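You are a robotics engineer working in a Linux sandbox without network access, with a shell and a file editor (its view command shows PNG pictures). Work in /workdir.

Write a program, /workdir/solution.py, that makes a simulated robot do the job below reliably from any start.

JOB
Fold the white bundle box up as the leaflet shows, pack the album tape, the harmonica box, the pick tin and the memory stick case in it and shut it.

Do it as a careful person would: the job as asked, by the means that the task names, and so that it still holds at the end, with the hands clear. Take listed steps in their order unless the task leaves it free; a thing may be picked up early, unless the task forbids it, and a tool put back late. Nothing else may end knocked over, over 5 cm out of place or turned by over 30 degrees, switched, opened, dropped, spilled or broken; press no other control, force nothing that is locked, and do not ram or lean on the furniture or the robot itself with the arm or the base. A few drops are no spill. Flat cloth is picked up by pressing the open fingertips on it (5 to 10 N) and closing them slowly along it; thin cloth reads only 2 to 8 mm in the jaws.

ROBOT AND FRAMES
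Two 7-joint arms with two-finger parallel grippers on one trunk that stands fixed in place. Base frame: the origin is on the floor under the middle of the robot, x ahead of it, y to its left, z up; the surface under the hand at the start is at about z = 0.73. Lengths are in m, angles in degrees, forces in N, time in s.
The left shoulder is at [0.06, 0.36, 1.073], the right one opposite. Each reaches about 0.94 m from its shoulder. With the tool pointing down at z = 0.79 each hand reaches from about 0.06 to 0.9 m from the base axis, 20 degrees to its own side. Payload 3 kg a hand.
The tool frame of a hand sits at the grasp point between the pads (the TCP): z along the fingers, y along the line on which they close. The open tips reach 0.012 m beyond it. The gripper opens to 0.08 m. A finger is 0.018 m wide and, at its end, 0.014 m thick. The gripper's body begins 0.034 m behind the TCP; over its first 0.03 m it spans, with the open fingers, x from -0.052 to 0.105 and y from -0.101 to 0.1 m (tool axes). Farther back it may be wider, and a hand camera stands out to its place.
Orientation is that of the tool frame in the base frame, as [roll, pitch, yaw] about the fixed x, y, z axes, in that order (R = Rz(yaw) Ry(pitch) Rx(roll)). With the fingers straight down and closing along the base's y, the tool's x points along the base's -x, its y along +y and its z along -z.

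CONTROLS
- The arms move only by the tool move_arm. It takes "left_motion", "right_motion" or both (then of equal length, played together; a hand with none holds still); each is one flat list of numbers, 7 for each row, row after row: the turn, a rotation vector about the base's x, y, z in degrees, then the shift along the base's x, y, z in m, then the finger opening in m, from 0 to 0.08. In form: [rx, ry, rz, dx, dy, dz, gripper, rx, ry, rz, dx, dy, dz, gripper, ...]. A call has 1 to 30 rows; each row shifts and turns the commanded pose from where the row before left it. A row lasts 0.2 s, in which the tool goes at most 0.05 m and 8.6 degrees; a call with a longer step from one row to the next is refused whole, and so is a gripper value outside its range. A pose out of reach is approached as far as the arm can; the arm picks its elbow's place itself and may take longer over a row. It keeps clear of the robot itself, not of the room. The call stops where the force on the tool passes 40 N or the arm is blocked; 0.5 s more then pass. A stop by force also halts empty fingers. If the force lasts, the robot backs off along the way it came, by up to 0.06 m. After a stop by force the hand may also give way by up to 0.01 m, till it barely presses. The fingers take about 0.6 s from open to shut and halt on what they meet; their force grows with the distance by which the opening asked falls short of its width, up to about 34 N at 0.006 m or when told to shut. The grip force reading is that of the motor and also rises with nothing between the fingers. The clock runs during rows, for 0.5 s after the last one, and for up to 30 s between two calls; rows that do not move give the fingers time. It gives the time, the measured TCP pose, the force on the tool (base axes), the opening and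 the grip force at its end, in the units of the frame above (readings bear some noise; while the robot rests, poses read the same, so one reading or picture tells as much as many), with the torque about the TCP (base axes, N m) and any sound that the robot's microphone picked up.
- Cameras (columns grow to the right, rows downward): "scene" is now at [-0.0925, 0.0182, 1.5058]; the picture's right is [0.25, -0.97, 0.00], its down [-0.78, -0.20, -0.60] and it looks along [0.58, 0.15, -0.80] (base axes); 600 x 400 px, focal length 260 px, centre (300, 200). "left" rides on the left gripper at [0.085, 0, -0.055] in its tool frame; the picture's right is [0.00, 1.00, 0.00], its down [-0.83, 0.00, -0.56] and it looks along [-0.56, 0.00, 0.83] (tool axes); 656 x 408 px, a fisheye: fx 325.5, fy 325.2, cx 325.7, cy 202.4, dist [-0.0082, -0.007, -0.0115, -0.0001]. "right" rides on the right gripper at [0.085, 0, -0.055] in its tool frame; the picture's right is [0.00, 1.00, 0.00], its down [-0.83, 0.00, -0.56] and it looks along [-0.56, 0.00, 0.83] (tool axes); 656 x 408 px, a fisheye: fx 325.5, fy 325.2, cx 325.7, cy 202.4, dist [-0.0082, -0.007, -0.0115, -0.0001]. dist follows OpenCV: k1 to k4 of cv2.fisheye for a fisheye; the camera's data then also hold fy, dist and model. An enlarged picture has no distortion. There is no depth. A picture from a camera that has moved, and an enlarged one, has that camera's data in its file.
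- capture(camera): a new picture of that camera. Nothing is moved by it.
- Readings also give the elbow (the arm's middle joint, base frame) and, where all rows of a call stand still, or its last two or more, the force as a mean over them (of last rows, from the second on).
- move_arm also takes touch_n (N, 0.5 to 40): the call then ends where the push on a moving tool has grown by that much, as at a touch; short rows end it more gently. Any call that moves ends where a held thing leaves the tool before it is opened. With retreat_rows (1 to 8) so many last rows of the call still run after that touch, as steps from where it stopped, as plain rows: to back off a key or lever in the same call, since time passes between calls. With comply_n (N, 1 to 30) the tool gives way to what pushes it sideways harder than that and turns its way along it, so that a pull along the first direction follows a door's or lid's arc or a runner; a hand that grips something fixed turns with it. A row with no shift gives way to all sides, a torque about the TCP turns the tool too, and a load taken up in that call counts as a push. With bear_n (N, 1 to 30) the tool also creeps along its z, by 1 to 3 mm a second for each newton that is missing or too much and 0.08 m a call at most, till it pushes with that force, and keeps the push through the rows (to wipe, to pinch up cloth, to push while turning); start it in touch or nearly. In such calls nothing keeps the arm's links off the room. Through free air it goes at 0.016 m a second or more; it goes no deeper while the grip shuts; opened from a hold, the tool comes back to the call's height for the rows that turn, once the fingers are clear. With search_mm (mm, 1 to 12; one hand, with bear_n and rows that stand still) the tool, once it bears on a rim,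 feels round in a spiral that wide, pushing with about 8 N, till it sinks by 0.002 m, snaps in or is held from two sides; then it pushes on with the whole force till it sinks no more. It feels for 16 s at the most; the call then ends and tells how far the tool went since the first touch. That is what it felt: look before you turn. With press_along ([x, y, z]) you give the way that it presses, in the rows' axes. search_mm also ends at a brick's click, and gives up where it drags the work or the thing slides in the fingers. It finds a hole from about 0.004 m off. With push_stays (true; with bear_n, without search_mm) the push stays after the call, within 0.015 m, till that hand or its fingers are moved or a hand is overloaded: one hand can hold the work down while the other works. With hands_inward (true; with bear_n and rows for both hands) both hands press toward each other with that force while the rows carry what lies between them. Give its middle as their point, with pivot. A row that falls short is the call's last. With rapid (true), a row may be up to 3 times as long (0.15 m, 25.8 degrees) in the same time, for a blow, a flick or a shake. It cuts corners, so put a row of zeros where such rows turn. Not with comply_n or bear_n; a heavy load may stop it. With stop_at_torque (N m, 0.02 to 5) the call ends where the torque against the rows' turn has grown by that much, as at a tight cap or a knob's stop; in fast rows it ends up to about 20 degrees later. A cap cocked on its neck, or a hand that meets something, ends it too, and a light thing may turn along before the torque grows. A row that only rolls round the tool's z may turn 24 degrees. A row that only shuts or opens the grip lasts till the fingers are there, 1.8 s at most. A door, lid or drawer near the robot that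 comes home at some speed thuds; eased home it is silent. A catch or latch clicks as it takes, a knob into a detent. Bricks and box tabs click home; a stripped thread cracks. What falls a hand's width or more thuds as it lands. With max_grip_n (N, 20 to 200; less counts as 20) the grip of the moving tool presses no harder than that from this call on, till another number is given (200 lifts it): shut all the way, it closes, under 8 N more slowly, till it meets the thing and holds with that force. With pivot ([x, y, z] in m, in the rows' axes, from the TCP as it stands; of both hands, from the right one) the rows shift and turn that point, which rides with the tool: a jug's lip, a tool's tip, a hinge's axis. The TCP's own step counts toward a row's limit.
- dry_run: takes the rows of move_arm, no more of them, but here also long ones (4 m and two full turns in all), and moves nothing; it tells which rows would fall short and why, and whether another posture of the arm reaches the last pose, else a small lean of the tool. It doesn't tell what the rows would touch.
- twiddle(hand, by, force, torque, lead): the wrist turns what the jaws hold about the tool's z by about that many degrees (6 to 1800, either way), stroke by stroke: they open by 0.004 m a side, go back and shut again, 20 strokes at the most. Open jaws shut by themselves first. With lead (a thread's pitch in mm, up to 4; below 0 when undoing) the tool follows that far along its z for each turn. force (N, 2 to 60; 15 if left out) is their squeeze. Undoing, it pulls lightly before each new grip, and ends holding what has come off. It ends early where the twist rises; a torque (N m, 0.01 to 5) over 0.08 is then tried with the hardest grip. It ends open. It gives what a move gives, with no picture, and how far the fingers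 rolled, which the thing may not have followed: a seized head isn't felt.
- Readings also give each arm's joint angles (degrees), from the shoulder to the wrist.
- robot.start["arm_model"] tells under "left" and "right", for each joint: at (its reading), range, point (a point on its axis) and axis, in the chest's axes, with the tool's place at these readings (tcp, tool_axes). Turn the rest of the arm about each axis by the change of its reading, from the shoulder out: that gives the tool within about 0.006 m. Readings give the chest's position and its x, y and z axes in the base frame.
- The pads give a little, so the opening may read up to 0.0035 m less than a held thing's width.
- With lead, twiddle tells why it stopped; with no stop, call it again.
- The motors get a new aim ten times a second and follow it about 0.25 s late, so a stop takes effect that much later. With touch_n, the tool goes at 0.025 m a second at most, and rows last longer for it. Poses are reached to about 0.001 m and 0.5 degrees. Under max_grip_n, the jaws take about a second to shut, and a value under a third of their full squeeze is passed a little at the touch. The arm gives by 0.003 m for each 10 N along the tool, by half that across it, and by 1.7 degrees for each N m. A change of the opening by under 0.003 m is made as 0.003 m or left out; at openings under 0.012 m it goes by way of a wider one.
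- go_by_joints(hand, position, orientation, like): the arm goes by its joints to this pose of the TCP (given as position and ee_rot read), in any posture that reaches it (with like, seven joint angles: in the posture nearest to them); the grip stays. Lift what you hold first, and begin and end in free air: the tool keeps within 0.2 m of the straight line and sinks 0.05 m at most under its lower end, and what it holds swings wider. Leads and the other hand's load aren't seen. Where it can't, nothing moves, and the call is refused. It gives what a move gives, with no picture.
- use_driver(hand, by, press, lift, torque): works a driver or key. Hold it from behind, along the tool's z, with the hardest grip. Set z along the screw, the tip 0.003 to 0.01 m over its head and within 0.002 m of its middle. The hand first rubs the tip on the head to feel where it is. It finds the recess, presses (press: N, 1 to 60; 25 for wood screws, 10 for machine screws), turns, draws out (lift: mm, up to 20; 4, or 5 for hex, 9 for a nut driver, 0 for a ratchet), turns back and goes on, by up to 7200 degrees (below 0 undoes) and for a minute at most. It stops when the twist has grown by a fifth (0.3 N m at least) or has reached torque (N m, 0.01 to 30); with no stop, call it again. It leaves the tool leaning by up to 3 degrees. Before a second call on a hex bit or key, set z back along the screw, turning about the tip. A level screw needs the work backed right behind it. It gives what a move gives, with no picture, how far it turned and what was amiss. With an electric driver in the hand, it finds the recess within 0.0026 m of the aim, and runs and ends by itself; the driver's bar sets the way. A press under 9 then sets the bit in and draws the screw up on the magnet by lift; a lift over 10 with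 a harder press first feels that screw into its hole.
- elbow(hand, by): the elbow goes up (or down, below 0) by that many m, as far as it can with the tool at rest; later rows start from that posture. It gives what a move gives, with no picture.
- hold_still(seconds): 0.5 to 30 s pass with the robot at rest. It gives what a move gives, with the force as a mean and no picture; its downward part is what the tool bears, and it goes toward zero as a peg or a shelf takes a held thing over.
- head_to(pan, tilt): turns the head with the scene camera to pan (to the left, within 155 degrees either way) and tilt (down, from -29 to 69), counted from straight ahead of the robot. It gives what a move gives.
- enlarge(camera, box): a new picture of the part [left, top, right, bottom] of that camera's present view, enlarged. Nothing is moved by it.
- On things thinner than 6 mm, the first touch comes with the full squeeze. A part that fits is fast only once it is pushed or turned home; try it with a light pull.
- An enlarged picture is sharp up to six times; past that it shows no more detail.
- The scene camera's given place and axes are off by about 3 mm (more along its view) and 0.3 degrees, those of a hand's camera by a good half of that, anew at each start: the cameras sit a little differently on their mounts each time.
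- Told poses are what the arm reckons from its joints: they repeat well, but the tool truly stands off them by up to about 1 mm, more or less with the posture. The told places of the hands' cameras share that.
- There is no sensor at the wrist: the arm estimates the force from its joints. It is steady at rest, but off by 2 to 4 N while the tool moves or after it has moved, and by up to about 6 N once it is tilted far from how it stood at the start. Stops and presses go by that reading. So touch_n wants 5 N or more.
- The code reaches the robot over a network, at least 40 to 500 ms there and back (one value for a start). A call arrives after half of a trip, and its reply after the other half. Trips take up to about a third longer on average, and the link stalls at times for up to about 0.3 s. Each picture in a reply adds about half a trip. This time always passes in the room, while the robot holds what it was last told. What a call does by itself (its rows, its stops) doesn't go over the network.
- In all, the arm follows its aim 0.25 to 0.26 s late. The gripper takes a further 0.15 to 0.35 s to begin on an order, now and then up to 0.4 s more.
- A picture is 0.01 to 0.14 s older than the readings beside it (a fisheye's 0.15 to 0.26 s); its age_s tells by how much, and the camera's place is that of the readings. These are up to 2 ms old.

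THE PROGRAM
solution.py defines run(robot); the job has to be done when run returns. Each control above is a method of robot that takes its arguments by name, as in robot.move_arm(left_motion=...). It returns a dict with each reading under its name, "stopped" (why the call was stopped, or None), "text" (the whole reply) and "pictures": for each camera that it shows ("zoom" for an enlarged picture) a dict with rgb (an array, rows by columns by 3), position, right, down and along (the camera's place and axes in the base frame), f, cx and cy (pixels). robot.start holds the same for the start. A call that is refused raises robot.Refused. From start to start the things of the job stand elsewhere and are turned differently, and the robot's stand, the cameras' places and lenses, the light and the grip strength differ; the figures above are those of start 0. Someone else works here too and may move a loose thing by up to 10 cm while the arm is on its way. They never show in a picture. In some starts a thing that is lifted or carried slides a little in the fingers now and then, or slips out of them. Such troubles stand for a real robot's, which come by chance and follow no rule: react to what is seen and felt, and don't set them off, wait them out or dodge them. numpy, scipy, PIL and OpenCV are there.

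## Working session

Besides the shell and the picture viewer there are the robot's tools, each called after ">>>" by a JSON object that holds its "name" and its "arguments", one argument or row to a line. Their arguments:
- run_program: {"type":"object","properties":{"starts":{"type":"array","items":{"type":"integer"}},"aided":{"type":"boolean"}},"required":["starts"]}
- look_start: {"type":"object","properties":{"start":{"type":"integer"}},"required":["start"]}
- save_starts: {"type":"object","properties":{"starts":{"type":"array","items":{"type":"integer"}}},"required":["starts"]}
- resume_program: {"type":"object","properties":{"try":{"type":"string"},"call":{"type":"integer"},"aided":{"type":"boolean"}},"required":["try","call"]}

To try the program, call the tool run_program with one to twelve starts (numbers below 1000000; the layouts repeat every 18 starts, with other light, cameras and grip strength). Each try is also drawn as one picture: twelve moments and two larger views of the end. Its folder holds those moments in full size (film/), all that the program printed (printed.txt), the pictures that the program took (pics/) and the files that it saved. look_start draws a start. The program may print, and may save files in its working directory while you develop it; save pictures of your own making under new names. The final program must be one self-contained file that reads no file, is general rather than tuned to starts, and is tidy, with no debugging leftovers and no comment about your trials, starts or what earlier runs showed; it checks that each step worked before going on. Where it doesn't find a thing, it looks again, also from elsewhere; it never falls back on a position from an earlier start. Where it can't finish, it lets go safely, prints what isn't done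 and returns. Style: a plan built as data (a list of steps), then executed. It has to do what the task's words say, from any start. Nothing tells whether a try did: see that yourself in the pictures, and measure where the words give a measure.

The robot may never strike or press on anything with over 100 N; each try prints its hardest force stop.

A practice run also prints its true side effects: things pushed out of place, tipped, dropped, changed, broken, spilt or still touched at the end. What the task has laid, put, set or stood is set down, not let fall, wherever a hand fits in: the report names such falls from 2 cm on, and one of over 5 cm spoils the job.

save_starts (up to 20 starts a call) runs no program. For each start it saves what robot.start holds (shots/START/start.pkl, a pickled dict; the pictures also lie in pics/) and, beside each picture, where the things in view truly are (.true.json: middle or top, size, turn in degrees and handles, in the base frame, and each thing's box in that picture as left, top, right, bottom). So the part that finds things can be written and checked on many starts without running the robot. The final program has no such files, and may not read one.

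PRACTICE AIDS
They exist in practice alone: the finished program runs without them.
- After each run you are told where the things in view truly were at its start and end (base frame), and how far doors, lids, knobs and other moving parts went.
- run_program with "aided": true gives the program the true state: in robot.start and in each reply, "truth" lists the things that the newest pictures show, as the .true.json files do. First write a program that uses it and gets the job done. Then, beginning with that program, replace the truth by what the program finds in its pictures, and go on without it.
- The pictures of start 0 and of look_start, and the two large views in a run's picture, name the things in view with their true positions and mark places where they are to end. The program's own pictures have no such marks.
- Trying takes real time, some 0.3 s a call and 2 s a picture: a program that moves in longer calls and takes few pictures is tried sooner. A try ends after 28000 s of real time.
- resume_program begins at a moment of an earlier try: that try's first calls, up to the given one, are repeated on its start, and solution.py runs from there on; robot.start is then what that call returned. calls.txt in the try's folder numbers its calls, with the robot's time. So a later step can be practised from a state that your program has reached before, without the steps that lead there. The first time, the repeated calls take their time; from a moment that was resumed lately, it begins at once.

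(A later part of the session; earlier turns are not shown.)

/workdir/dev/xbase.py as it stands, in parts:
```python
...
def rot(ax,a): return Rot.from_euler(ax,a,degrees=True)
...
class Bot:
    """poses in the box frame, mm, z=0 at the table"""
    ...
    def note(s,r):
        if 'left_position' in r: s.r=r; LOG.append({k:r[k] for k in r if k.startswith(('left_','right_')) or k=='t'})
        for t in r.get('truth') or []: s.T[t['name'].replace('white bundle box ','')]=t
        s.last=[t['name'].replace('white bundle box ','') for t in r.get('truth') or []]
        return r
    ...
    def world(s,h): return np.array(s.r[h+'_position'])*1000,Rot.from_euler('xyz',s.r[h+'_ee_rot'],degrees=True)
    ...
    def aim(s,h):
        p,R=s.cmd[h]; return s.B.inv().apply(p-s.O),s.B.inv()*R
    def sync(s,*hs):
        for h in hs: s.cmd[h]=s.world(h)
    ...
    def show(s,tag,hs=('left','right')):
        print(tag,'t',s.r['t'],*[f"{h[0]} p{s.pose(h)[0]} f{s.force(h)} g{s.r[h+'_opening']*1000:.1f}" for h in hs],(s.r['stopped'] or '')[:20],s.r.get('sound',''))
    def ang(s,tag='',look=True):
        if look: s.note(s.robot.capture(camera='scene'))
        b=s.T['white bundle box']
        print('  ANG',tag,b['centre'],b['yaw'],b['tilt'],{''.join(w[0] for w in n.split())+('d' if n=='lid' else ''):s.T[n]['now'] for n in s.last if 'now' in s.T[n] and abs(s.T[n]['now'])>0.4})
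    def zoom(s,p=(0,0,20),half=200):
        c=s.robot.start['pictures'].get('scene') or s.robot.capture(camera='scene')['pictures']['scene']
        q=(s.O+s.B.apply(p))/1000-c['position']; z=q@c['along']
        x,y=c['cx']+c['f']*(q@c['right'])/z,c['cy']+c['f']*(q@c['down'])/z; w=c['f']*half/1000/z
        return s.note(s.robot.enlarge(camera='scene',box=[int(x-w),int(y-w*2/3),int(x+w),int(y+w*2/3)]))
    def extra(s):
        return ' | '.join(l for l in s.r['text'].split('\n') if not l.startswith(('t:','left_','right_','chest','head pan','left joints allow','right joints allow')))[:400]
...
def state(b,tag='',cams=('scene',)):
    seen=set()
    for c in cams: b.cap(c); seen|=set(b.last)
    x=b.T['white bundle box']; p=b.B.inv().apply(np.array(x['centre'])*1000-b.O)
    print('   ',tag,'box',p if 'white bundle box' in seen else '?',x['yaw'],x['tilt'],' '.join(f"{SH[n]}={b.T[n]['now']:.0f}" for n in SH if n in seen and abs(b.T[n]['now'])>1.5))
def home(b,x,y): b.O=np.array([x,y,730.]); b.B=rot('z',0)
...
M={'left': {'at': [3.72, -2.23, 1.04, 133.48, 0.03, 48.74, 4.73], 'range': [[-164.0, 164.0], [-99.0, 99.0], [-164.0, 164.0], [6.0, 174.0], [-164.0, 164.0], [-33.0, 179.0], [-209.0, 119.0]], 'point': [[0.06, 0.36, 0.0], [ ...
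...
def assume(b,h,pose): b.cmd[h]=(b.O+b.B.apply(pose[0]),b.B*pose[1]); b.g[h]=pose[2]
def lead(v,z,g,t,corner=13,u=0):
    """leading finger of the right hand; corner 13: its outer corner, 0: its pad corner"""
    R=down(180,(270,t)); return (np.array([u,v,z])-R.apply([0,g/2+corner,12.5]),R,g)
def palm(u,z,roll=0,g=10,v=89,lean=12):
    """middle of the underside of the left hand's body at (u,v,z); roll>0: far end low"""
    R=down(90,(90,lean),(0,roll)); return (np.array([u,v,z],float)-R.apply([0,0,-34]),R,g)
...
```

```bash
cd /workdir; cat dev/mk.sh; cat dev/sheet.py; tail -60 solution.py; cat runs/058*/printed.txt | cut -c1-220
```

```text
#!/bin/bash
cd /workdir; cat dev/xbase.py - > solution.py
cat >> solution.py <<'F'
run0=run
def run(robot):
    try: run0(robot)
    finally: pickle.dump(LOG,open('log.pkl','wb'))
F
import sys,glob
from PIL import Image,ImageDraw
# usage: sheet.py run cols [pattern] [scale] [first] [last]
run=sorted(glob.glob(f'/workdir/runs/*{sys.argv[1]}_*'))[-1] if sys.argv[1]!='last' else sorted(glob.glob('/workdir/runs/*'))[-1]
cols=int(sys.argv[2]); pat=sys.argv[3] if len(sys.argv)>3 else 'zoom'; sc=float(sys.argv[4]) if len(sys.argv)>4 else 1
fs=[f for f in sorted(glob.glob(run+'/pics/*.png')) if any(p in f.split('/')[-1] for p in pat.split(',')) and '/000_' not in f]
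if len(sys.argv)>5: fs=fs[int(sys.argv[5]):int(sys.argv[6]) if len(sys.argv)>6 else None]
if not fs: Image.new("RGB",(20,20)).save("/tmp/a.png"); sys.exit("no pictures")
w,h=int(600*sc),int(400*sc)
W=Image.new('RGB',(w*cols,h*(-(-len(fs)//cols))))
for i,f in enumerate(fs):
    im=Image.open(f).convert('RGB').resize((w,h),Image.LANCZOS); ImageDraw.Draw(im).text((3,3),f.split('/')[-1][:-4],fill=(255,255,0)); W.paste(im,((i%cols)*w,(i//cols)*h))
W.save('/tmp/a.png'); print(run,len(fs))
    b.note(b.robot.go_by_joints(hand=h,position=list(map(float,p/1000)),orientation=list(map(float,R.as_euler('xyz',degrees=True))),like=q)); b.sync(h); print(h,np.array(q),b.r[h+'_joint angles'])
def jaws(s,e,ui,uo,v,z,inward=0,lean=12):
    R=down(180-90*e,(90*e,lean),(90+90*s,inward)); p,R,g=tip((s*(ui+uo)/2,e*v,z),R,-90*e,uo-ui); return p,R,g
def ear(b,h,s,e,last=84,hold=5):
    J=lambda *a: jaws(s,e,*a)
    b.go(**{h:[J(146,146,113,85,15),J(146,146,113,40,15)]})
    b.go(**{h:[J(128,128,113,26,10),J(85,128,103,22),J(70,128,85,22),J(70,114,52,22),J(last,110,45,22)]},v=10,w=4,hold=hold); b.show('ear',(h,)); state(b,'',(h,))
    b.go(**{h:[J(66,126,55,22),J(64,126,95,22),J(64,126,105,85)]},v=20); state(b,'rel',(h,))
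def press(b,h,u,v,R,P,g=80,up=90):
    b.go(**{h:[tip((u,v,up),R,None,g),tip((u,v,10),R,None,g)]}); z=3-P/3.; b.go(**{h:[tip((u,v,z),R,None,g)]},v=3,hold=1)
    e=P-b.force(h)[2]
    if abs(e)>3: b.go(**{h:[tip((u,v,z-e/2.6),R,None,g)]},v=3,hold=1)
def earp(s,e,ph,z=17,off=0,r=44,lean=12):
    k=np.clip((ph-70)/40,0,1); out=np.interp(ph,[60,120],[5,-5]); g=np.interp(ph,[60,120],[36,14])
    R=down(180-90*e,(90*e,lean),(90-90*s,out))
    u=108-r*sd(ph)+(1.5+off)*cd(ph)-13*k; v=83.3+r*cd(ph)+(1.5+off)*sd(ph)
    y=np.sign(R.apply([0,1,0])[0])*s; x=-1
    o=R.apply([x*9,y*g/2,12.5]); o[2]=R.apply([0,y*(g/2+6),12.5])[2]
    return (np.array([s*u,e*v,z])-o,R,g)
def ear(b,h,s,e,top=145,hold=5):
    E=lambda *a,**k: earp(s,e,*a,**k)
    b.go(**{h:[E(0,85,17),E(0,17,17)]})
    b.go(**{h:[E(ph) for ph in (0,20,40)]},v=7); b.show('ear',(h,)); state(b,'',(h,))
    b.go(**{h:[E(ph) for ph in (60,80,100,120,top)]},v=8,hold=hold); b.show('ear',(h,)); state(b,'',(h,))
    b.go(**{h:[E(120),E(100),E(80),E(75,30,6),E(75,85,12)]},v=20); state(b,'rel',(h,))
def fp(v,z,t=3,g=45,u=0): return pad((u,-v,z),down(180,(270,t)),90,g)
def assume(b,h,pose): b.cmd[h]=(b.O+b.B.apply(pose[0]),b.B*pose[1]); b.g[h]=pose[2]
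def lead(v,z,g,t,corner=13,u=0):
    """leading finger of the right hand; corner 13: its outer corner, 0: its pad corner"""
    R=down(180,(270,t)); return (np.array([u,v,z])-R.apply([0,g/2+corner,12.5]),R,g)
def palm(u,z,roll=0,g=10,v=89,lean=12):
    """middle of the underside of the left hand's body at (u,v,z); roll>0: far end low"""
    R=down(90,(90,lean),(0,roll)); return (np.array([u,v,z],float)-R.apply([0,0,-34]),R,g)
HL=down(90,(90,12)); HR=down(270,(270,12))
def trail(v,z,g,t,u=0):
    R=down(180,(270,t)); return (np.array([u,v,z])-R.apply([0,-g/2,12.5]),R,g)
def ear(b,h,s,e,top=160,hold=2):
    E=lambda *a,**k: earp(s,e,*a,**k)
    b.go(**{h:[E(0,85,17),E(0,17,17)]})
    b.go(**{h:[E(ph) for ph in (0,20,40,60,80,100,120,140,top)]},v=9,hold=hold); b.show('ear',(h,)); state(b,'',(h,))
    b.go(**{h:[E(140),E(115),E(90),E(80,30,6),E(80,85,12)]},v=25); state(b,'rel',(h,))
def palm_on(b):
    b.go(left=[palm(20,110,5),palm(20,72,5)])
    b.go(left=[palm(20,67,5),palm(10,62,5),palm(0,56,5),palm(-1,52,5)],v=4,hold=1); b.show('far'); state(b,'',('scene',))
    T=lambda u,z,g=0: tip((u,-45,z),HR,0,g)
    b.go(right=[tip((0,-50,8),HR,None,80),tip((0,-45,85),HR,None,60),T(-138,85),T(-138,38)])
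    b.go(right=[T(-108,42)],v=7); b.show('near')
    b.go(left=[palm(-1,50,2.5),palm(-1,43,0,30)],right=[T(-108,42),T(-120,42)],v=3,w=1.5,hold=1); b.show('level'); state(b,'',('scene','right'))
    b.go(right=[T(-125,90)])
def run(robot):
    b=Bot(robot); home(b,483,140.5); b.g={'left':30,'right':30}
    assume(b,'left',palm(-1,43,0,30)); home(b,488,142.3); b.B=rot('z',.6); assume(b,'right',lead(-55.5,66,30,20))
    b.go(right=[lead(*w) for w in((-55,55,38,15,0),(-43,48,48,10,0),(-42,32,48,5,0),(-51,21,39,0,0))],v=4,w=5,hold=2,soft=True); b.show('a'); state(b,'',('right',))
    for w in((-60,15,29,0,0),(-68,13,18,0,0),(-78,13,8,0,0),(-81,14,3,0,0),(-81,10,3,0,0),(-81,7,3,0,0)):
        b.go(right=[lead(*w)],v=4,w=5,hold=2,soft=True); b.show(f'{w}'); state(b,'',('right',)); print(b.extra())
    b.go(right=[lead(-68,10,30,0,0)],hold=2,soft=True); b.go(right=[lead(-68,90,30,0,0)],hold=1,soft=True); state(b,'rel',('right',)); print(b.extra())
run0=run
def run(robot):
    try: run0(robot)
    finally: pickle.dump(LOG,open('log.pkl','wb'))
a t 222.2 l p[-3.2 82.2 16.8] f[2.  2.1 0.3] g30.1 r p[  1.  -68.8  37.3] f[2.2 0.8 2.1] g39.1 stopped in row 15 (r 
     box [0.  0.7 1. ] 1.0 0 ls=90 rs=90 lfe=92 rfe=92 lbe=86 rbe=86 fw=90 wt=96 iw=36
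(-60, 15, 29, 0, 0) t 224.4 l p[-3.  82.1 16.8] f[0.9 1.1 0.5] g30.1 r p[  0.6 -74.   28.5] f[-0.3  0.3  2.5] g29.7 stopped in row 5 (ri 
     box [0.  0.7 1. ] 1.0 0 ls=90 rs=90 lfe=91 rfe=91 lbe=86 rbe=86 fw=90 wt=97 iw=52
stopped in row 5 (right hand): the held thing left the tool; the commanded pose is now the measured one
(-68, 13, 18, 0, 0) t 226.3 l p[-3.  81.8 17.3] f[1.1 1.1 1.4] g30.1 r p[  0.6 -76.6  28.3] f[-2.5 -1.9  7.4] g22.1  
     box [0.  1.7 1. ] 1.0 0 ls=90 rs=90 lfe=90 rfe=90 lbe=86 rbe=86 fw=89 wt=95 iw=65

(-78, 13, 8, 0, 0) t 228.2 l p[-2.5 81.9 17.7] f[2.2 0.8 3.1] g30.1 r p[  0.5 -79.7  28.6] f[-0.4  2.9  5. ] g16.6  
     box [0.  1.7 1. ] 1.0 0 ls=89 rs=89 lfe=90 rfe=90 lbe=86 rbe=86 fw=89 wt=79 iw=88

(-81, 14, 3, 0, 0) t 229.9 l p[-2.6 81.9 17.7] f[2.1 0.7 3.2] g30.1 r p[  0.5 -79.9  28.7] f[-0.5  2.7  5. ] g16.3  
     box [0.  1.7 1. ] 1.0 0 ls=89 rs=89 lfe=90 rfe=90 lbe=86 rbe=86 fw=89 wt=78 iw=90

(-81, 10, 3, 0, 0) t 231.5 l p[-2.6 81.9 17.7] f[2.7 0.9 3.1] g30.1 r p[  0.5 -79.9  28.7] f[-4.4  0.1 11.9] g15.9  
     box [0.  1.7 1. ] 1.0 0 ls=89 rs=89 lfe=90 rfe=90 lbe=85 rbe=86 fw=90 wt=77 iw=92

(-81, 7, 3, 0, 0) t 233.4 l p[-2.8 81.9 17.7] f[2.9 0.9 3.1] g30.1 r p[  0.6 -79.8  28.6] f[-5.1 -0.2 19.9] g15.6  
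     box [0.  1.7 1. ] 1.0 0 ls=89 rs=89 lfe=90 rfe=90 lbe=85 rbe=86 fw=90 wt=75 iw=94

    rel box [  0.9 -11.3   1. ] 1.0 0 ls=86 lfe=89 rfe=88 lbe=86 rbe=84 fw=52 wt=55 iw=54
```

```bash
cd /workdir; tail -24 runs/049*/printed.txt | cut -c1-200; echo; cat runs/051*/printed.txt | cut -c1-200; echo; cat runs/052*/printed.txt | cut -c1-200; echo;  cat runs/057*/printed.txt | cut -c1-200; ls runs/051*/ runs/051*/pics; tail -12 runs/049*/calls.txt | cut -c1-200
```

```text
[  -0.  -105.5   91.9] t 267.3 l p[ 0.2 84.6 16.5] f[ 3.9  2.6 16.4] g29.7 r p[  -0.2 -106.7   91. ] f[-0.4 -3.2  2.4] g45.1  
     box [4. 1. 1.] 2.0 0 ls=91 lfe=97 rfe=97 lbe=77 rbe=85 fw=77 wt=12 iw=46

[ -0.  -87.5  84.9] t 269.8 l p[ 0.1 84.6 16.5] f[ 3.9  2.4 16.5] g29.7 r p[ -0.2 -88.9  83.4] f[ 0.8 -1.9  2.5] g45.1  
     box [4. 1. 1.] 2.0 0 ls=91 lfe=97 rfe=97 lbe=77 rbe=85 fw=88 wt=13 iw=49

[ -0.  -78.9  72.4] t 272.0 l p[ 0.1 84.6 16.5] f[ 4.1  2.4 16.5] g29.7 r p[ -0.5 -80.3  72. ] f[ 1.6 -2.6  6.4] g45.3  
     box [4. 1. 1.] 2.0 0 ls=91 lfe=97 rfe=97 lbe=77 rbe=85 fw=91 wt=18 iw=58

[ -0.  -72.   59.3] t 274.2 l p[ 0.1 84.6 16.5] f[ 3.9  2.6 16.5] g29.7 r p[  0.  -72.8  59.2] f[ 1.3 -1.8  4.2] g45.1  
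     box [4. 1. 1.] 2.0 0 ls=91 lfe=97 rfe=97 lbe=77 rbe=85 fw=91 wt=19 iw=78

[ -0.  -71.1  40.9] t 276.6 l p[ 0.1 84.6 16.5] f[ 4.1  2.  16.4] g29.7 r p[ -0.3 -72.1  40. ] f[-0.4  0.6  2.7] g42.1  
     box [4. 1. 1.] 2.0 0 ls=91 rs=90 lfe=97 rfe=97 lbe=77 rbe=85 fw=91 wt=18 iw=108

[ -0.  -76.2  30.5] t 278.6 l p[ 0.1 84.7 16.5] f[ 3.8  2.2 16.3] g29.7 r p[  0.2 -76.6  29.4] f[-0.7 -0.5  2.5] g26.0  
     box [4. 1. 1.] 2.0 0 ls=91 rs=90 lfe=90 rfe=90 lbe=77 rbe=85 fw=90 wt=16 iw=134

[ -0.  -81.5  30.5] t 280.9 l p[-0.2 83.6 16.4] f[ 3.9 -1.5 15.9] g29.9 r p[ -1.3 -81.4  27.7] f[0.7 2.2 2.2] g15.6  
     box [ 3. -0.  1.] 1.0 0 ls=91 lfe=90 rfe=90 lbe=76 rbe=84 fw=91 wt=39 iw=130

[ -0.  -83.   30.5] t 283.3 l p[-0.2 83.6 16.4] f[ 3.8 -1.5 16.3] g29.9 r p[ -1.2 -84.3  27.8] f[-2.1 -0.1  0.6] g9.7  
     box [ 3. -0.  1.] 1.0 0 ls=91 lfe=90 rfe=90 lbe=76 rbe=83 fw=91 wt=55 iw=123


loose t 286.4 l p[-0.2 83.8 16.4] f[ 3.6 -1.4 16.6] g29.9 r p[ -0.1 -83.6  28.5] f[-1.9  2.1  0.3] g11.5  
     box [ 4. -0.  1.] 2.0 0 ls=91 rs=90 lfe=90 lbe=76 rbe=83 fw=90 wt=52 iw=123
12 t 288.2 l p[-0.2 83.8 16.4] f[ 3.9 -1.4 16.2] g29.9 r p[  0.6 -83.6  25.5] f[-1.  -0.1  6.5] g11.5  
     box [ 4. -0.  1.] 2.0 0 ls=91 rs=90 lfe=90 lbe=76 rbe=83 fw=90 wt=53 iw=122

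8 t 289.9 l p[-0.3 83.8 16.4] f[ 4.  -1.4 15.8] g29.9 r p[  0.7 -84.1  22. ] f[-0.5 -2.8  8.5] g10.8  
     box [ 3. -0.  1.] 2.0 0 ls=91 rs=90 lfe=90 lbe=76 rbe=82 fw=90 wt=55 iw=122

5 t 291.6 l p[-0.3 83.8 16.4] f[ 4.1 -1.2 15.8] g29.9 r p[  0.8 -84.   21.9] f[-3.1 -5.3 15.3] g10.8  
     box [ 3. -0.  1.] 2.0 0 ls=91 rs=90 lfe=90 lbe=76 rbe=82 fw=90 wt=56 iw=121

2 t 293.3 l p[-0.3 83.8 16.4] f[ 4.1 -1.1 16. ] g29.9 r p[  1.  -84.   21.7] f[-3.9 -5.2 19.7] g10.8  
     box [ 4. -0.  1.] 2.0 0 ls=91 rs=90 lfe=90 lbe=76 rbe=82 fw=90 wt=57 iw=120

0 t 294.8 l p[-0.3 83.9 16.4] f[ 4.3 -1.  15.5] g29.9 r p[  1.1 -83.9  21.6] f[-5.6 -7.2 25.7] g10.8  
     box [ 4. -0.  1.] 2.0 0 ls=91 rs=90 lfe=90 lbe=76 rbe=82 fw=90 wt=58 iw=119

-2 t 296.2 l p[-0.3 83.9 16.4] f[ 5.  -0.3 14.9] g29.9 r p[  1.5 -83.7  21.2] f[-8.6 -7.5 30.3] g11.3  
     box [ 4. -0.  1.] 2.0 0 ls=91 rs=90 lfe=90 lbe=76 rbe=82 fw=90 wt=64 iw=114

-3.5 t 297.7 l p[-0.3 84.  16.4] f[ 4.7 -0.7 15.1] g29.9 r p[  1.6 -83.6  20.8] f[-9.  -8.2 31.8] g11.5  
     box [ 4. -0.  1.] 2.0 0 ls=91 rs=90 lfe=90 lbe=76 rbe=82 fw=90 wt=68 iw=109

-5 t 299.2 l p[-0.3 84.  16.4] f[ 4.7 -0.6 14.9] g29.9 r p[  1.6 -83.6  20.4] f[-7.2 -8.8 34.6] g11.5  
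     box [ 4. -0.  1.] 2.0 0 ls=91 rs=90 lfe=90 lbe=76 rbe=82 fw=90 wt=70 iw=107

STOP stopped in row 2 (right hand): the held thing left the tool; the commanded pose is now the
stop t 301.0 l p[-0.4 84.2 16.8] f[ 1.5 -1.3  1.6] g29.9 r p[ -0.3 -84.5  27.4] f[-0.5  0.4 -2.9] g9.4 stopped in row 2 (ri 
  ANG stop [0.493, 0.141, 0.734] 1.0 2 {'fw': 90.4, 'iw': 117.5, 'wt': 62.2, 'bw': 1.6, 'lfe': 89.9, 'lbe': 76.6, 'rbe': 80.9, 'ls': 91.1, 'rs': 90.2}

(-80, 75, 45, 25, 0) t 269.8 l p[ 0.  83.7 16.4] f[ 3.7  2.4 17.4] g29.7 r p[  -0.4 -106.3   77.3] f[ 0.9 -1.4  4.1] g45.3  
     box [ 4. -0.  1.] 2.0 0 ls=91 lfe=97 rfe=97 lbe=77 rbe=85 fw=73 wt=16 iw=56

(-74, 67, 45, 25, 0) t 271.6 l p[ 0.  83.7 16.4] f[ 4.   2.6 16.2] g29.7 r p[ -0.4 -99.8  69.9] f[-0.4 -1.8  6.7] g45.3  
     box [ 4. -0.  1.] 2.0 0 ls=91 lfe=97 rfe=97 lbe=77 rbe=85 fw=74 wt=16 iw=67

(-70, 61, 45, 22, 0) t 273.3 l p[ 0.  83.7 16.4] f[ 4.1  2.4 16.5] g29.7 r p[ -0.2 -95.2  64.9] f[-1.6 -1.9  4.7] g45.3  
     box [ 4. -0.  1.] 2.0 0 ls=91 lfe=97 rfe=97 lbe=77 rbe=85 fw=77 wt=16 iw=78

(-68, 53, 45, 12, 0) t 275.2 l p[ 0.  83.7 16.4] f[ 3.9  2.5 16.4] g29.7 r p[ -0.  -93.4  61.1] f[ 0.4 -1.5  5.2] g45.3  
     box [ 4. -0.  1.] 2.0 0 ls=91 lfe=97 rfe=97 lbe=77 rbe=85 fw=78 wt=16 iw=94

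(-69, 46, 40, 6, 0) t 276.9 l p[ 0.  83.7 16.4] f[ 4.1  2.2 16.4] g29.7 r p[  0.2 -89.7  58. ] f[-0.4 -1.4  4.4] g40.3  
     box [ 4. -0.  1.] 2.0 0 ls=91 lfe=97 rfe=96 lbe=77 rbe=81 fw=79 wt=16 iw=105

(-72, 39, 35, 3, 0) t 278.6 l p[ 0.  83.7 16.4] f[ 4.4  2.4 15.8] g29.7 r p[  0.3 -88.3  57.6] f[-4.3 -1.3 15.2] g35.2  
     box [ 4. -0.  1.] 2.0 0 ls=92 lfe=94 rfe=93 lbe=77 rbe=81 fw=78 wt=15 iw=109

(-73, 30, 30, 0, 0) t 280.4 l p[ 0.  83.6 16.4] f[ 4.6  1.9 15.5] g29.7 r p[  0.5 -83.9  56.6] f[-7.4 -0.9 31.8] g30.4  
     box [ 4. -0.  1.] 2.0 0 ls=92 lfe=94 rfe=94 lbe=77 rbe=81 fw=80 wt=12 iw=114

(-76, 18, 14, 0, 0) t 283.1 l p[ 0.  83.6 16.4] f[ 3.9  2.1 16.3] g29.7 r p[  1.5 -81.6  36.4] f[-1.1 -0.9 13.8] g15.6  
     box [ 4. -0.  1.] 2.0 0 ls=91 lfe=90 rfe=90 lbe=77 rbe=81 fw=91 wt=32 iw=132

(-80, 18, 6, 0, 0) t 285.5 l p[ 0.  83.6 16.4] f[ 3.8  2.  16.3] g29.7 r p[  1.5 -83.9  33.1] f[ 0.5 -3.4  7.5] g10.6  
     box [ 4. -0.  1.] 2.0 0 ls=91 lfe=90 rfe=90 lbe=77 rbe=81 fw=91 wt=50 iw=125

(-80, 12, 6, 0, 0) t 287.2 l p[-0.1 83.6 16.4] f[ 4.2  2.4 15.9] g29.7 r p[  1.6 -84.5  32.2] f[-3.5 -9.4 19.6] g9.2  
     box [ 4. -0.  1.] 2.0 0 ls=92 lfe=90 rfe=90 lbe=77 rbe=81 fw=91 wt=57 iw=122

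(-80, 6, 6, 0, 0) t 288.9 l p[-0.1 83.6 16.4] f[ 4.   2.6 15.9] g29.7 r p[  2.1 -84.6  26.2] f[-0.  -8.3 19.6] g9.0  
     box [ 4. -0.  1.] 2.0 0 ls=92 lfe=90 rfe=90 lbe=77 rbe=81 fw=90 wt=59 iw=120

(-80, 2, 6, 0, 0) t 290.4 l p[-0.1 83.7 16.4] f[ 4.   2.6 16.1] g29.9 r p[  2.2 -84.6  22.2] f[-0.5 -9.  20.9] g9.2  
     box [ 4. -0.  1.] 2.0 0 ls=92 lfe=90 rfe=90 lbe=77 rbe=81 fw=90 wt=60 iw=120

    rel box [ 4. -0.  1.] 2.0 0 ls=91 lfe=89 rfe=89 lbe=76 rbe=81 fw=52 wt=33 iw=73


(-57, 55, 36, 15, 0) t 219.7 l p[-2.6 82.  16.2] f[ 1.5  6.2 21.7] g29.9 r p[  1.2 -78.   65.7] f[ 0.1 -4.4  5.1] g35.7  
     box [-0.  -0.3  1. ] 1.0 0 ls=89 rs=89 lfe=108 rfe=108 lbe=90 rbe=89 fw=91 wt=56 iw=28

(-48, 49, 43, 10, 0) t 221.5 l p[-2.6 82.  16.2] f[ 1.3  6.2 21.9] g29.9 r p[  0.6 -70.7  59.6] f[ 1.5 -1.8  5.1] g42.6  
     box [-0.  -0.3  1. ] 1.0 0 ls=89 rs=89 lfe=103 rfe=103 lbe=90 rbe=89 fw=91 wt=68 iw=28

(-51, 36, 40, 5, 0) t 223.6 l p[-2.6 82.  16.2] f[ 1.6  6.  21.9] g29.9 r p[  0.6 -70.5  49. ] f[-0.8 -1.5  5.6] g39.6  
     box [-0.  -0.3  1. ] 1.0 0 ls=90 rs=90 lfe=93 rfe=96 lbe=89 rbe=87 fw=91 wt=84 iw=32

(-56, 24, 34, 0, 0) t 225.7 l p[-2.6 81.9 16.2] f[ 1.7  5.6 21.6] g29.9 r p[  1.2 -72.   40.1] f[ 1.  -2.8  6.3] g34.0  
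     box [-0.  -0.3  1. ] 1.0 0 ls=90 rs=90 lfe=93 rfe=93 lbe=86 rbe=86 fw=91 wt=97 iw=36

(-62, 14, 27, 0, 0) t 227.8 l p[-2.6 82.  16.2] f[ 1.7  5.7 21.4] g29.9 r p[  1.5 -75.7  30.9] f[ 0.  -7.1 10.1] g26.7  
     box [-0.  -0.3  1. ] 1.0 0 ls=90 rs=90 lfe=92 rfe=92 lbe=86 rbe=86 fw=91 wt=98 iw=54

(-72, 11, 16, 0, 0) t 229.7 l p[-2.6 82.  16.2] f[ 1.5  5.7 21.3] g29.9 r p[  1.3 -78.6  29.8] f[-1.8 -4.  12.2] g21.6  
     box [-0.  -0.3  1. ] 1.0 0 ls=90 rs=90 lfe=90 rfe=90 lbe=86 rbe=86 fw=89 wt=95 iw=65

(-79, 11, 7, 0, 0) t 231.3 l p[-2.6 82.  16.2] f[ 1.3  5.7 21.4] g29.9 r p[  1.3 -79.8  29.8] f[-1.6 -2.3 10.9] g19.3  
     box [-0.  -0.3  1. ] 1.0 0 ls=90 rs=90 lfe=90 rfe=90 lbe=86 rbe=86 fw=89 wt=88 iw=76

(-81, 11, 3, 0, 0) t 233.0 l p[-2.6 82.  16.2] f[ 1.2  5.7 21.3] g29.9 r p[  1.3 -79.9  29.8] f[-1.5 -2.4 10.8] g19.1  
     box [-0.  -0.3  1. ] 1.0 0 ls=90 rs=90 lfe=90 rfe=90 lbe=86 rbe=86 fw=89 wt=86 iw=77

(-81, 7, 3, 0, 0) t 234.7 l p[-2.6 82.  16.2] f[ 1.9  5.6 20.9] g29.9 r p[  1.3 -79.8  29.8] f[-4.8 -5.3 19.6] g18.2  
     box [-0.  -0.3  1. ] 1.0 0 ls=90 rs=90 lfe=90 rfe=90 lbe=86 rbe=86 fw=90 wt=81 iw=83

    rel box [-0.  -0.3  1. ] 1.0 0 ls=90 rs=90 lfe=89 rfe=89 lbe=88 rbe=88 fw=52 wt=55 iw=50

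runs/051_start13/:
calls.txt
film
film.png
log.pkl
pics
printed.txt
solution.py

runs/051_start13/pics:
243_zoom.json
243_zoom.png
245_right.json
245_right.png
247_right.json
247_right.png
249_right.json
249_right.png
251_right.json
251_right.png
253_right.json
253_right.png
255_right.json
255_right.png
257_right.json
257_right.png
259_right.json
259_right.png
262_right.json
262_right.png
264_scene.json
264_scene.png
187 277.2 s capture
188 278.6 s move_arm
189 278.8 s capture
190 279.2 s capture
191 280.9 s move_arm
192 281.2 s capture
193 281.5 s capture
194 283.3 s move_arm
195 283.5 s capture
196 283.8 s capture
197 284.2 s capture
198 284.5 s enlarge
```

```bash
cd /workdir; cat >> dev/xbase.py <<'F'
import re
def go(s,left=None,right=None,v=30,w=8,hold=0,soft=False,carrying=False,**kw):
    P={h:([x] if isinstance(x,tuple) else list(x)) for h,x in (('left',left),('right',right)) if x is not None}
    cur={h:(*s.aim(h),s.g[h]) for h in s.g}; T=[]
    for k in range(max(len(x) for x in P.values())):
        nxt=dict(cur); n=1
        for h in P:
            p,R,g=P[h][min(k,len(P[h])-1)]
            nxt[h]=(cur[h][0] if p is None else np.array(p,float),cur[h][1] if R is None else R,cur[h][2] if g is None else g)
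            n=max(n,int(np.ceil(np.linalg.norm(nxt[h][0]-cur[h][0])/v)),int(np.ceil(np.degrees((nxt[h][1]*cur[h][1].inv()).magnitude())/w)),int(np.ceil(abs(nxt[h][2]-cur[h][2])/22)))
        for i in range(1,n+1):
            row={}
            for h in cur:
                (p0,R0,g0),(p1,R1,g1)=cur[h],nxt[h]; m=max(1,min(n,int(abs(g1-g0)/4)))
                row[h]=(p0+(p1-p0)*i/n,Rot.from_rotvec((R1*R0.inv()).as_rotvec()*i/n)*R0,g0+(g1-g0)*np.ceil(i*m/n)/m)
            T.append(row)
        cur=nxt
    T+=[cur]*hold; hs=list(P); tries=0
    while T:
        n=-(-len(T)//(-(-len(T)//30))); M={}
        for h in hs:
            p0,R0=s.aim(h); M[h+'_motion']=[]
            for row in T[:n]:
                p,R,g=row[h]; M[h+'_motion']+=[float(x) for x in(*s.B.apply((R*R0.inv()).as_rotvec(degrees=True)),*s.B.apply(p-p0)/1000,min(.08,max(0,g/1000)))]; p0,R0=p,R
        s.note(s.robot.move_arm(**M,**kw)); why=s.r['stopped']
        if not why:
            for h in hs: s.cmd[h]=(s.O+s.B.apply(T[n-1][h][0]),s.B*T[n-1][h][1]); s.g[h]=T[n-1][h][2]
            T=T[n:]; continue
        k=min(n,int((re.search(r'row (\d+)',why) or [0,n])[1]))-1
        for h in hs: s.g[h]=T[k][h][2]
        s.sync('left','right')
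        if 'left the tool' in why and not carrying and tries<8:
            print('  (left the tool, row',k,')'); tries+=1; hs=['left','right']; T=T[max(0,k-1):]; continue
        if 'touch_n' not in kw and not soft: print('STOP',why[:90]); s.show('stop'); s.ang('stop'); raise SystemExit
        return s.r
    for h in P:
        e=np.linalg.norm(s.cmd[h][0]-s.world(h)[0])
        if e>18: print('SHORT',h,round(e,1),s.extra()); s.sync(h)
    return s.r
Bot.go=go
F
dev/mk.sh <<'F'
def run(robot):
    b=Bot(robot); home(b,483,140.5); b.g={'left':30,'right':30}
    assume(b,'left',palm(-1,43,0,30)); home(b,488,142.3); b.B=rot('z',.6); assume(b,'right',lead(-55.5,66,30,20))
    def step(W,hold=1,v=4):
        b.go(right=[lead(*w) for w in W],v=v,w=5,hold=hold,soft=True); b.show(f'{W[-1]}'); state(b,'',('right',)); e=b.extra(); e and print(e)
    step([(-56,55,38,15,0),(-46,49,46,10,0),(-36,42,56,5,0)])
    step([(-39.7,26.7,52,0,0)])
    step([(-47.8,17,44,-2,0)])
    step([(-58,10.5,33,-3,0)])
    step([(-66,10,24,-3,0)])
    step([(-74,10.5,14,-1,0)],3)
    step([(-80,11,6,1,0)],3)
    step([(-83,11,0,2,0)],3)
    step([(-83,10,0,0,0)],3)
    step([(-83,4,0,0,0)],3)
    step([(-83,-1,0,0,0)],3)
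    step([(-83,8,0,0,0),(-76,8,14,0,0)],3)
    step([(-76,1,14,0,0)],3)
    step([(-76,12,14,0,0),(-68,12,30,0,0),(-68,90,30,0,0)],3,10)
    b.zoom((0,-70,30),130)
F
```

```text
(no output)
```

>>> {"name": "resume_program", "arguments": {
  "try": "056_start13",
  "call": 140,
  "aided": true
}}

```text
start 13: the program ran to its end; ended at 251 s after 31 calls; force stops 1, the hardest at 42 N; side effects: bundle back is still touched; bundle right back ear is still touched; bundle left back ear is still touched; picture: runs/059_start13/film.png
truly, at the start (base frame, m): white bundle box middle [0.508, 0.153, 0.731], turned 32.0 degrees; album tape middle [0.606, -0.227, 0.773], turned -92.0 degrees; white bundle box inside top [0.507, 0.154, 0.733], turned 32.0 degrees; harmonica box middle [0.516, -0.224, 0.751], turned -92.0 degrees; pick tin middle [0.432, -0.172, 0.748], turned -92.0 degrees; memory stick case middle [0.43, -0.267, 0.747], turned -92.0 degrees; white bundle box right side middle [0.621, 0.222, 0.731], turned to 0.0 degrees (shut 90.0, open 0.0); white bundle box right back ear middle [0.562, 0.317, 0.731], turned to 0.0 degrees (shut 90.0, open 0.0); box leaflet middle [0.804, 0.138, 0.863], turned -90.0 degrees; white bundle box right front ear middle [0.68, 0.127, 0.731], turned to -0.0 degrees (shut 90.0, open 0.0); white bundle box back wall middle [0.449, 0.249, 0.731], turned to -0.0 degrees (shut 90.0, open 0.0); white bundle box front wall middle [0.567, 0.057, 0.731], turned to -0.0 degrees (shut 90.0, open 0.0); white bundle box wall top middle [0.582, 0.033, 0.731], turned to -0.0 degrees (shut 90.0, open 0.0); white bundle box right lid wing middle [0.495, 0.406, 0.731], turned to 0.0 degrees (shut 90.0, open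 0.0); bundle goods board middle [0.511, -0.224, 0.742], turned -92.0 degrees; white bundle box inner wall middle [0.597, 0.009, 0.731], turned to -0.0 degrees (shut 90.0, open 0.0)
truly, at the end (base frame, m): white bundle box middle [0.489, 0.142, 0.731], turned 1.0 degrees; album tape middle [0.606, -0.227, 0.773], turned -92.0 degrees; white bundle box inside top [0.489, 0.144, 0.733], turned 1.0 degrees; harmonica box middle [0.516, -0.224, 0.751], turned -92.0 degrees; pick tin middle [0.432, -0.172, 0.748], turned -92.0 degrees; memory stick case middle [0.43, -0.267, 0.747], turned -92.0 degrees; white bundle box back wall middle [0.487, 0.254, 0.731], turned to 0.0 degrees (shut 90.0, open 0.0); white bundle box wall top middle [0.49, 0.058, 0.783], turned to 84.9 degrees (shut 90.0, open 0.0); white bundle box inner wall middle [0.49, 0.062, 0.758], turned to 94.3 degrees (shut 90.0, open 0.0); white bundle box front wall middle [0.49, 0.055, 0.757], turned to 89.5 degrees (shut 90.0, open 0.0); white bundle box left back ear middle [0.41, 0.226, 0.757], turned to 86.2 degrees (shut 90.0, open 0.0); white bundle box right back ear middle [0.566, 0.228, 0.757], turned to 86.5 degrees (shut 90.0, open 0.0); white bundle box left front ear middle [0.412, 0.057, 0.757], turned to 89.6 degrees (shut 90.0, open 0.0); white bundle box right front ear middle [0.567, 0.059, 0.757], turned to 89.6 degrees (shut 90.0, open 0.0); white bundle box left side middle [0.382, 0.14, 0.757], turned to 89.7 degrees (shut 90.0, open 0.0); white bundle box right side middle [0.596, 0.143, 0.757], turned to 89.2 degrees (shut 90.0, open 0.0)
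truly, parts that move: white bundle box right side turns from 90 (shut) to 0 (open) degrees: 0 at the start, 0 to 90.1 on the way, 89.2 at the end; white bundle box right back ear turns from 90 (shut) to 0 (open) degrees: 0 at the start, 0 to 88.9 on the way, 86.5 at the end; white bundle box right front ear turns from 90 (shut) to 0 (open) degrees: -0 at the start, -0 to 109 on the way, 89.6 at the end; white bundle box back wall turns from 90 (shut) to 0 (open) degrees: -0 at the start, -0 to 0.1 on the way, 0 at the end; white bundle box front wall turns from 90 (shut) to 0 (open) degrees: -0 at the start, -0 to 91.2 on the way, 89.5 at the end; white bundle box wall top turns from 90 (shut) to 0 (open) degrees: -0 at the start, -0 to 97.9 on the way, 84.9 at the end; white bundle box right lid wing turns from 90 (shut) to 0 (open) degrees: 0 at the start, 0 to 0 on the way, 0 at the end; white bundle box inner wall turns from 90 (shut) to 0 (open) degrees: -0 at the start, -0 to 110.1 on the way, 94.3 at the end
=90 lfe=90 rfe=90 lbe=86 rbe=86 fw=90 wt=97 iw=52
(-66, 10, 24, -3, 0) t 229.3 l p[-3.  81.7 16.3] f[ 3.   6.4 19. ] g30.1 r p[  1.3 -76.6  24.8] f[0.4 0.4 4.1] g26.0  
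     box [-0.  -0.3  1. ] 1.0 0 ls=90 rs=90 lfe=90 rfe=90 lbe=86 rbe=86 fw=90 wt=97 iw=61
(-74, 10.5, 14, -1, 0) t 231.2 l p[-2.9 81.4 16.4] f[ 3.1  6.2 18.7] g30.1 r p[  1.3 -80.   25.5] f[-1.7 -0.5  7. ] g19.1  
     box [-0.  -0.3  1. ] 1.0 0 ls=90 rs=90 lfe=90 rfe=90 lbe=86 rbe=86 fw=90 wt=80 iw=86
(-80, 11, 6, 1, 0) t 233.6 l p[-3.  80.9 16.4] f[ 2.4  3.9 18.7] g30.1 r p[  1.1 -85.8  26.2] f[ 0.5 -7.7  9. ] g9.0  
     box [-0.  -1.3  1. ] 1.0 0 ls=90 rs=90 lfe=90 rfe=90 lbe=86 rbe=86 fw=90 wt=70 iw=110
(-83, 11, 0, 2, 0) t 235.5 l p[-3.  81.  16.4] f[ 2.5  3.9 18.7] g30.1 r p[  1.1 -85.8  26.2] f[ 2.1 -6.   7.4] g9.0  
     box [-0.  -1.3  1. ] 1.0 0 ls=90 rs=90 lfe=90 rfe=90 lbe=86 rbe=86 fw=90 wt=70 iw=110
(-83, 10, 0, 0, 0) t 237.4 l p[-3.  81.  16.4] f[ 2.1  4.5 19. ] g30.1 r p[  1.1 -85.6  26. ] f[ -0.8 -10.1  12.5] g9.0  
     box [-0.  -1.3  1. ] 1.0 0 ls=90 rs=90 lfe=90 rfe=90 lbe=86 rbe=86 fw=90 wt=72 iw=108
(-83, 4, 0, 0, 0) t 239.4 l p[-3.  81.1 16.4] f[ 3.   4.6 18.1] g30.1 r p[  1.2 -85.5  26. ] f[ -5.2 -14.6  25.9] g9.0  
     box [-0.  -1.3  1. ] 1.0 0 ls=90 rs=90 lfe=90 rfe=90 lbe=86 rbe=86 fw=90 wt=72 iw=108
(-83, -1, 0, 0, 0) t 241.3 l p[-2.1 81.7 16.7] f[4.2 3.  2.4] g29.9 r p[  2.1 -85.5  25.8] f[-0.  -2.6  4.5] g9.0 stopped in row 4 (ri 
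     box [ 1.  -1.3  1. ] 1.0 0 ls=90 rs=90 lfe=90 rfe=90 lbe=86 rbe=86 fw=90 wt=73 iw=107
stops so far: 1, the hardest at 42 N | stopped in row 4 (right hand): the force on the tool passed its limit at 42 N (the readings are from after the stop); the commanded pose is now the measured one
(-76, 8, 14, 0, 0) t 243.9 l p[-2.4 81.7 16.8] f[2.7 4.4 4.1] g30.1 r p[ -0.6 -82.8  20.2] f[-1.  -2.5  5.8] g14.3  
     box [ 1.  -0.3  1. ] 1.0 0 ls=90 rs=89 lfe=90 rfe=90 lbe=86 rbe=86 fw=90 wt=82 iw=97
heard: click, click | stops so far: 1, the hardest at 42 N
(-76, 1, 14, 0, 0) t 246.0 l p[-2.4 81.6 16.8] f[3.3 4.6 3.6] g30.1 r p[ -0.4 -82.3  19.7] f[-5.  -5.4 19.1] g15.0  
     box [ 1.  -0.3  1. ] 1.0 0 ls=90 rs=89 lfe=90 rfe=90 lbe=86 rbe=86 fw=90 wt=85 iw=94
stops so far: 1, the hardest at 42 N
(-68, 90, 30, 0, 0) t 250.3 l p[-2.5 81.6 16.7] f[2.3 4.1 4.3] g30.1 r p[ -0.3 -82.3 101.2] f[ 0.2 -2.1 -0.5] g30.6  
     box [ 1.  -0.3  1. ] 1.0 0 ls=90 rs=89 lfe=90 rfe=90 lbe=86 rbe=86 fw=90 wt=85 iw=94
stops so far: 1, the hardest at 42 N
```

```bash
cd /workdir; cat runs/059*/printed.txt | cut -c1-180 | head -12; python3 dev/sheet.py 059 3 right,zoom 0.6 5 17; cat runs/059*/calls.txt | tail -32 | tr '\n' ';'
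```

```text
(-36, 42, 56, 5, 0) t 220.4 l p[-2.8 82.1 16.3] f[ 1.   5.9 22.8] g29.9 r p[  0.1 -64.3  52.9] f[-1.7 -1.5  2.9] g55.9  
     box [-0.  -0.3  1. ] 1.0 0 ls=89 rs=89 lfe=97 rfe=97 lbe=90 rbe=89 fw=91 wt=75 iw=29
(-39.7, 26.7, 52, 0, 0) t 222.5 l p[-2.8 82.  16.3] f[ 1.5  5.7 21.8] g29.9 r p[  0.6 -65.2  40.5] f[-0.3 -0.1  5.1] g52.2  
     box [-0.  -0.3  1. ] 1.0 0 ls=89 rs=90 lfe=92 rfe=93 lbe=90 rbe=89 fw=90 wt=91 iw=29
(-47.8, 17, 44, -2, 0) t 224.4 l p[-2.8 82.  16.3] f[ 1.6  5.5 21.5] g29.9 r p[  0.6 -68.2  31.5] f[-0.3  1.3  3.5] g44.4  
     box [-0.  -0.3  1. ] 1.0 0 ls=90 rs=90 lfe=90 rfe=90 lbe=87 rbe=86 fw=90 wt=98 iw=37
  (left the tool, row 2 )
(-58, 10.5, 33, -3, 0) t 227.8 l p[-3.  81.7 16.4] f[ 2.8  6.1 19.1] g30.1 r p[  0.9 -72.6  25.1] f[-0.4  0.7  3.1] g34.0  
     box [-0.  -0.3  1. ] 1.0 0 ls=90 rs=90 lfe=90 rfe=90 lbe=86 rbe=86 fw=90 wt=97 iw=52
(-66, 10, 24, -3, 0) t 229.3 l p[-3.  81.7 16.3] f[ 3.   6.4 19. ] g30.1 r p[  1.3 -76.6  24.8] f[0.4 0.4 4.1] g26.0  
     box [-0.  -0.3  1. ] 1.0 0 ls=90 rs=90 lfe=90 rfe=90 lbe=86 rbe=86 fw=90 wt=97 iw=61
(-74, 10.5, 14, -1, 0) t 231.2 l p[-2.9 81.4 16.4] f[ 3.1  6.2 18.7] g30.1 r p[  1.3 -80.   25.5] f[-1.7 -0.5  7. ] g19.1  
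/workdir/runs/059_start13 11
140 217.8 s capture;141 220.4 s move_arm;142 220.7 s capture;143 222.5 s move_arm;144 222.7 s capture;145 224.4 s move_arm;146 224.6 s capture;147 226.7 s move_arm;148 227.8 s move_arm;149 228.0 s capture;150 229.3 s move_arm;151 229.5 s capture;152 231.2 s move_arm;153 231.4 s capture;154 233.6 s move_arm;155 233.8 s capture;156 235.5 s move_arm;157 235.7 s capture;158 237.4 s move_arm;159 237.6 s capture;160 239.4 s move_arm;161 239.7 s capture;162 241.3 s move_arm;163 241.5 s capture;164 243.9 s move_arm;165 244.2 s capture;166 246.0 s move_arm;167 246.2 s capture;168 250.3 s move_arm;169 250.5 s capture;170 250.8 s capture;171 251.2 s enlarge;
```

View /tmp/a.png

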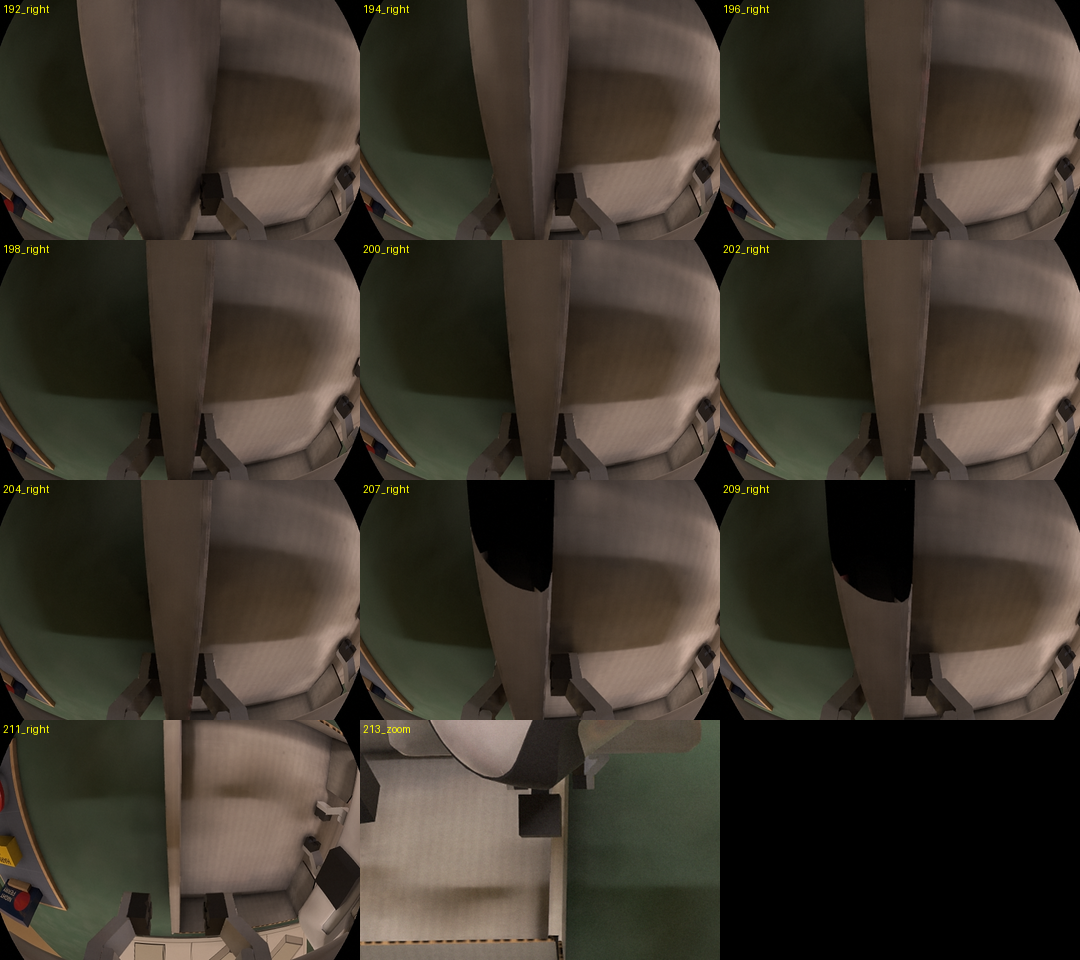

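```bash
cd /workdir; cat dev/lib.py | head -60; cat dev/rect18.py; cat dev/chk.py; cat dev/gaps.py; ls shots/0 shots/0/pics
```

```text
import json,numpy as np,cv2
from PIL import Image
def load(f):
    d=json.load(open(f[:-4]+'.json')); d={k:(np.array(v) if isinstance(v,list) else v) for k,v in d.items()}
    d['rgb']=np.array(Image.open(f).convert('RGB')); return d
def project(pic,P):
    Q=(np.asarray(P)-pic['position'])@np.array([pic['right'],pic['down'],pic['along']]).T
    x,y,z=Q[...,0],Q[...,1],Q[...,2]
    if pic.get('model')=='fisheye':
        r=np.hypot(x,y)+1e-12; t=np.arctan2(r,z); k=pic['dist']
        td=t*(1+k[0]*t**2+k[1]*t**4+k[2]*t**6+k[3]*t**8)
        return np.stack([pic['cx']+pic['f']*td*x/r,pic['cy']+pic['fy']*td*y/r],-1)
    return np.stack([pic['cx']+pic['f']*x/z,pic['cy']+pic.get('fy',pic['f'])*y/z],-1)
import sys; sys.path.insert(0,'dev')
from lib import *
from PIL import ImageDraw
W=Image.new('RGB',(1800,1680))
for i in range(18):
    p=load(f'shots/{i}/pics/000_scene.png')
    X,Y=np.meshgrid(0.85-np.arange(280)*0.0025,0.75-np.arange(500)*0.0025,indexing='ij')
    uv=project(p,np.stack([X,Y,np.full_like(X,0.73)],-1)).astype(np.float32)
    im=Image.fromarray(cv2.remap(p['rgb'],uv[...,0],uv[...,1],cv2.INTER_CUBIC)).resize((600,280),Image.LANCZOS) if 0 else Image.fromarray(cv2.remap(p['rgb'],uv[...,0],uv[...,1],cv2.INTER_CUBIC))
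    d=ImageDraw.Draw(im)
    for x in (0.2,0.3,0.4,0.7,0.8): d.line([(0,(0.85-x)/0.0025),(500,(0.85-x)/0.0025)],fill=(255,255,0)); d.text((2,(0.85-x)/0.0025),str(x))
    for y in (0,0.3,0.6): d.line([((0.75-y)/0.0025,0),((0.75-y)/0.0025,280)],fill=(0,255,255))
    d.text((470,3),str(i),fill=(255,0,0))
    W.paste(im,((i%3)*510,(i//3)*280))
W.crop((0,0,1530,1680)).save('/tmp/a.png')
import sys; sys.path.insert(0,'/workdir/dev')
from kin import *
from xbase import *
PL=[(425,275),(450,190),(490,80),(535,310),(560,255),(530,150)]
Q0={'left':[-70,40,80,140,-15,45,0],'right':[35,25,15,115,0,45,-40]}
def solve(h,pose,O,B,sw):
    p=O+B.apply(pose[0]); R=(B*pose[1]).as_matrix(); best=None
    for j in(0,-120,100):
        q,n=ik(h,p,R,Q0[h][:6]+[j],sw)
        if best is None or n<best[1]: best=(q,n)
        if n<.5: break
    return best
def check(name,L,Rr,swl=40,swr=0,yaw=0,pl=PL,verbose=False):
    out=[]
    for x,y in pl:
        O=np.array([x,y,730.]); B=rot('z',yaw)
        ql,nl=solve('left',L,O,B,swl); qr,nr=solve('right',Rr,O,B,swr)
        g=gap(spheres('left',ql,L[2]),spheres('right',qr,Rr[2]))
        m=[min(np.min(q-np.array(M[h]['range'])[:,0]),np.min(np.array(M[h]['range'])[:,1]-q)) for h,q in(('left',ql),('right',qr))]
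        out.append(f"{g[0]}{':'+g[1]+'-'+g[2] if g[0]<30 else ''}"+(' L!' if nl>.5 else f' l{m[0]:.0f}' if m[0]<12 else '')+(' R!' if nr>.5 else f' r{m[1]:.0f}' if m[1]<12 or qr[3]<45 else ''))
        if verbose: print(np.round(ql),np.round(qr))
    print(name.ljust(22),' | '.join(out))
import sys,glob; sys.path.insert(0,'/workdir/dev')
from kin import *
np.set_printoptions(precision=0,suppress=True,linewidth=200)
run=sorted(glob.glob('/workdir/runs/*'+(sys.argv[1]+'_*' if len(sys.argv)>1 else '')))[-1]; last=None
for r in pickle.load(open(run+'/log.pkl','rb')):
    ql,qr=np.array(r['left_joint angles']),np.array(r['right_joint angles'])
    g=gap(spheres('left',ql,r['left_opening']*1000),spheres('right',qr,r['right_opening']*1000))
    if g!=last and (g[0]<35 or last is None): print(r['t'],g,'sw',round(swivel('left',ql)),round(swivel('right',qr)),ql,qr)
    last=g
print('end',r['t'],'sw',round(swivel('left',ql)),round(swivel('right',qr)),ql,qr)
shots/0:
pics
start.pkl

shots/0/pics:
000_left.json
000_left.png
000_left.true.json
000_right.json
000_right.png
000_right.true.json
000_scene.json
000_scene.png
000_scene.true.json
```

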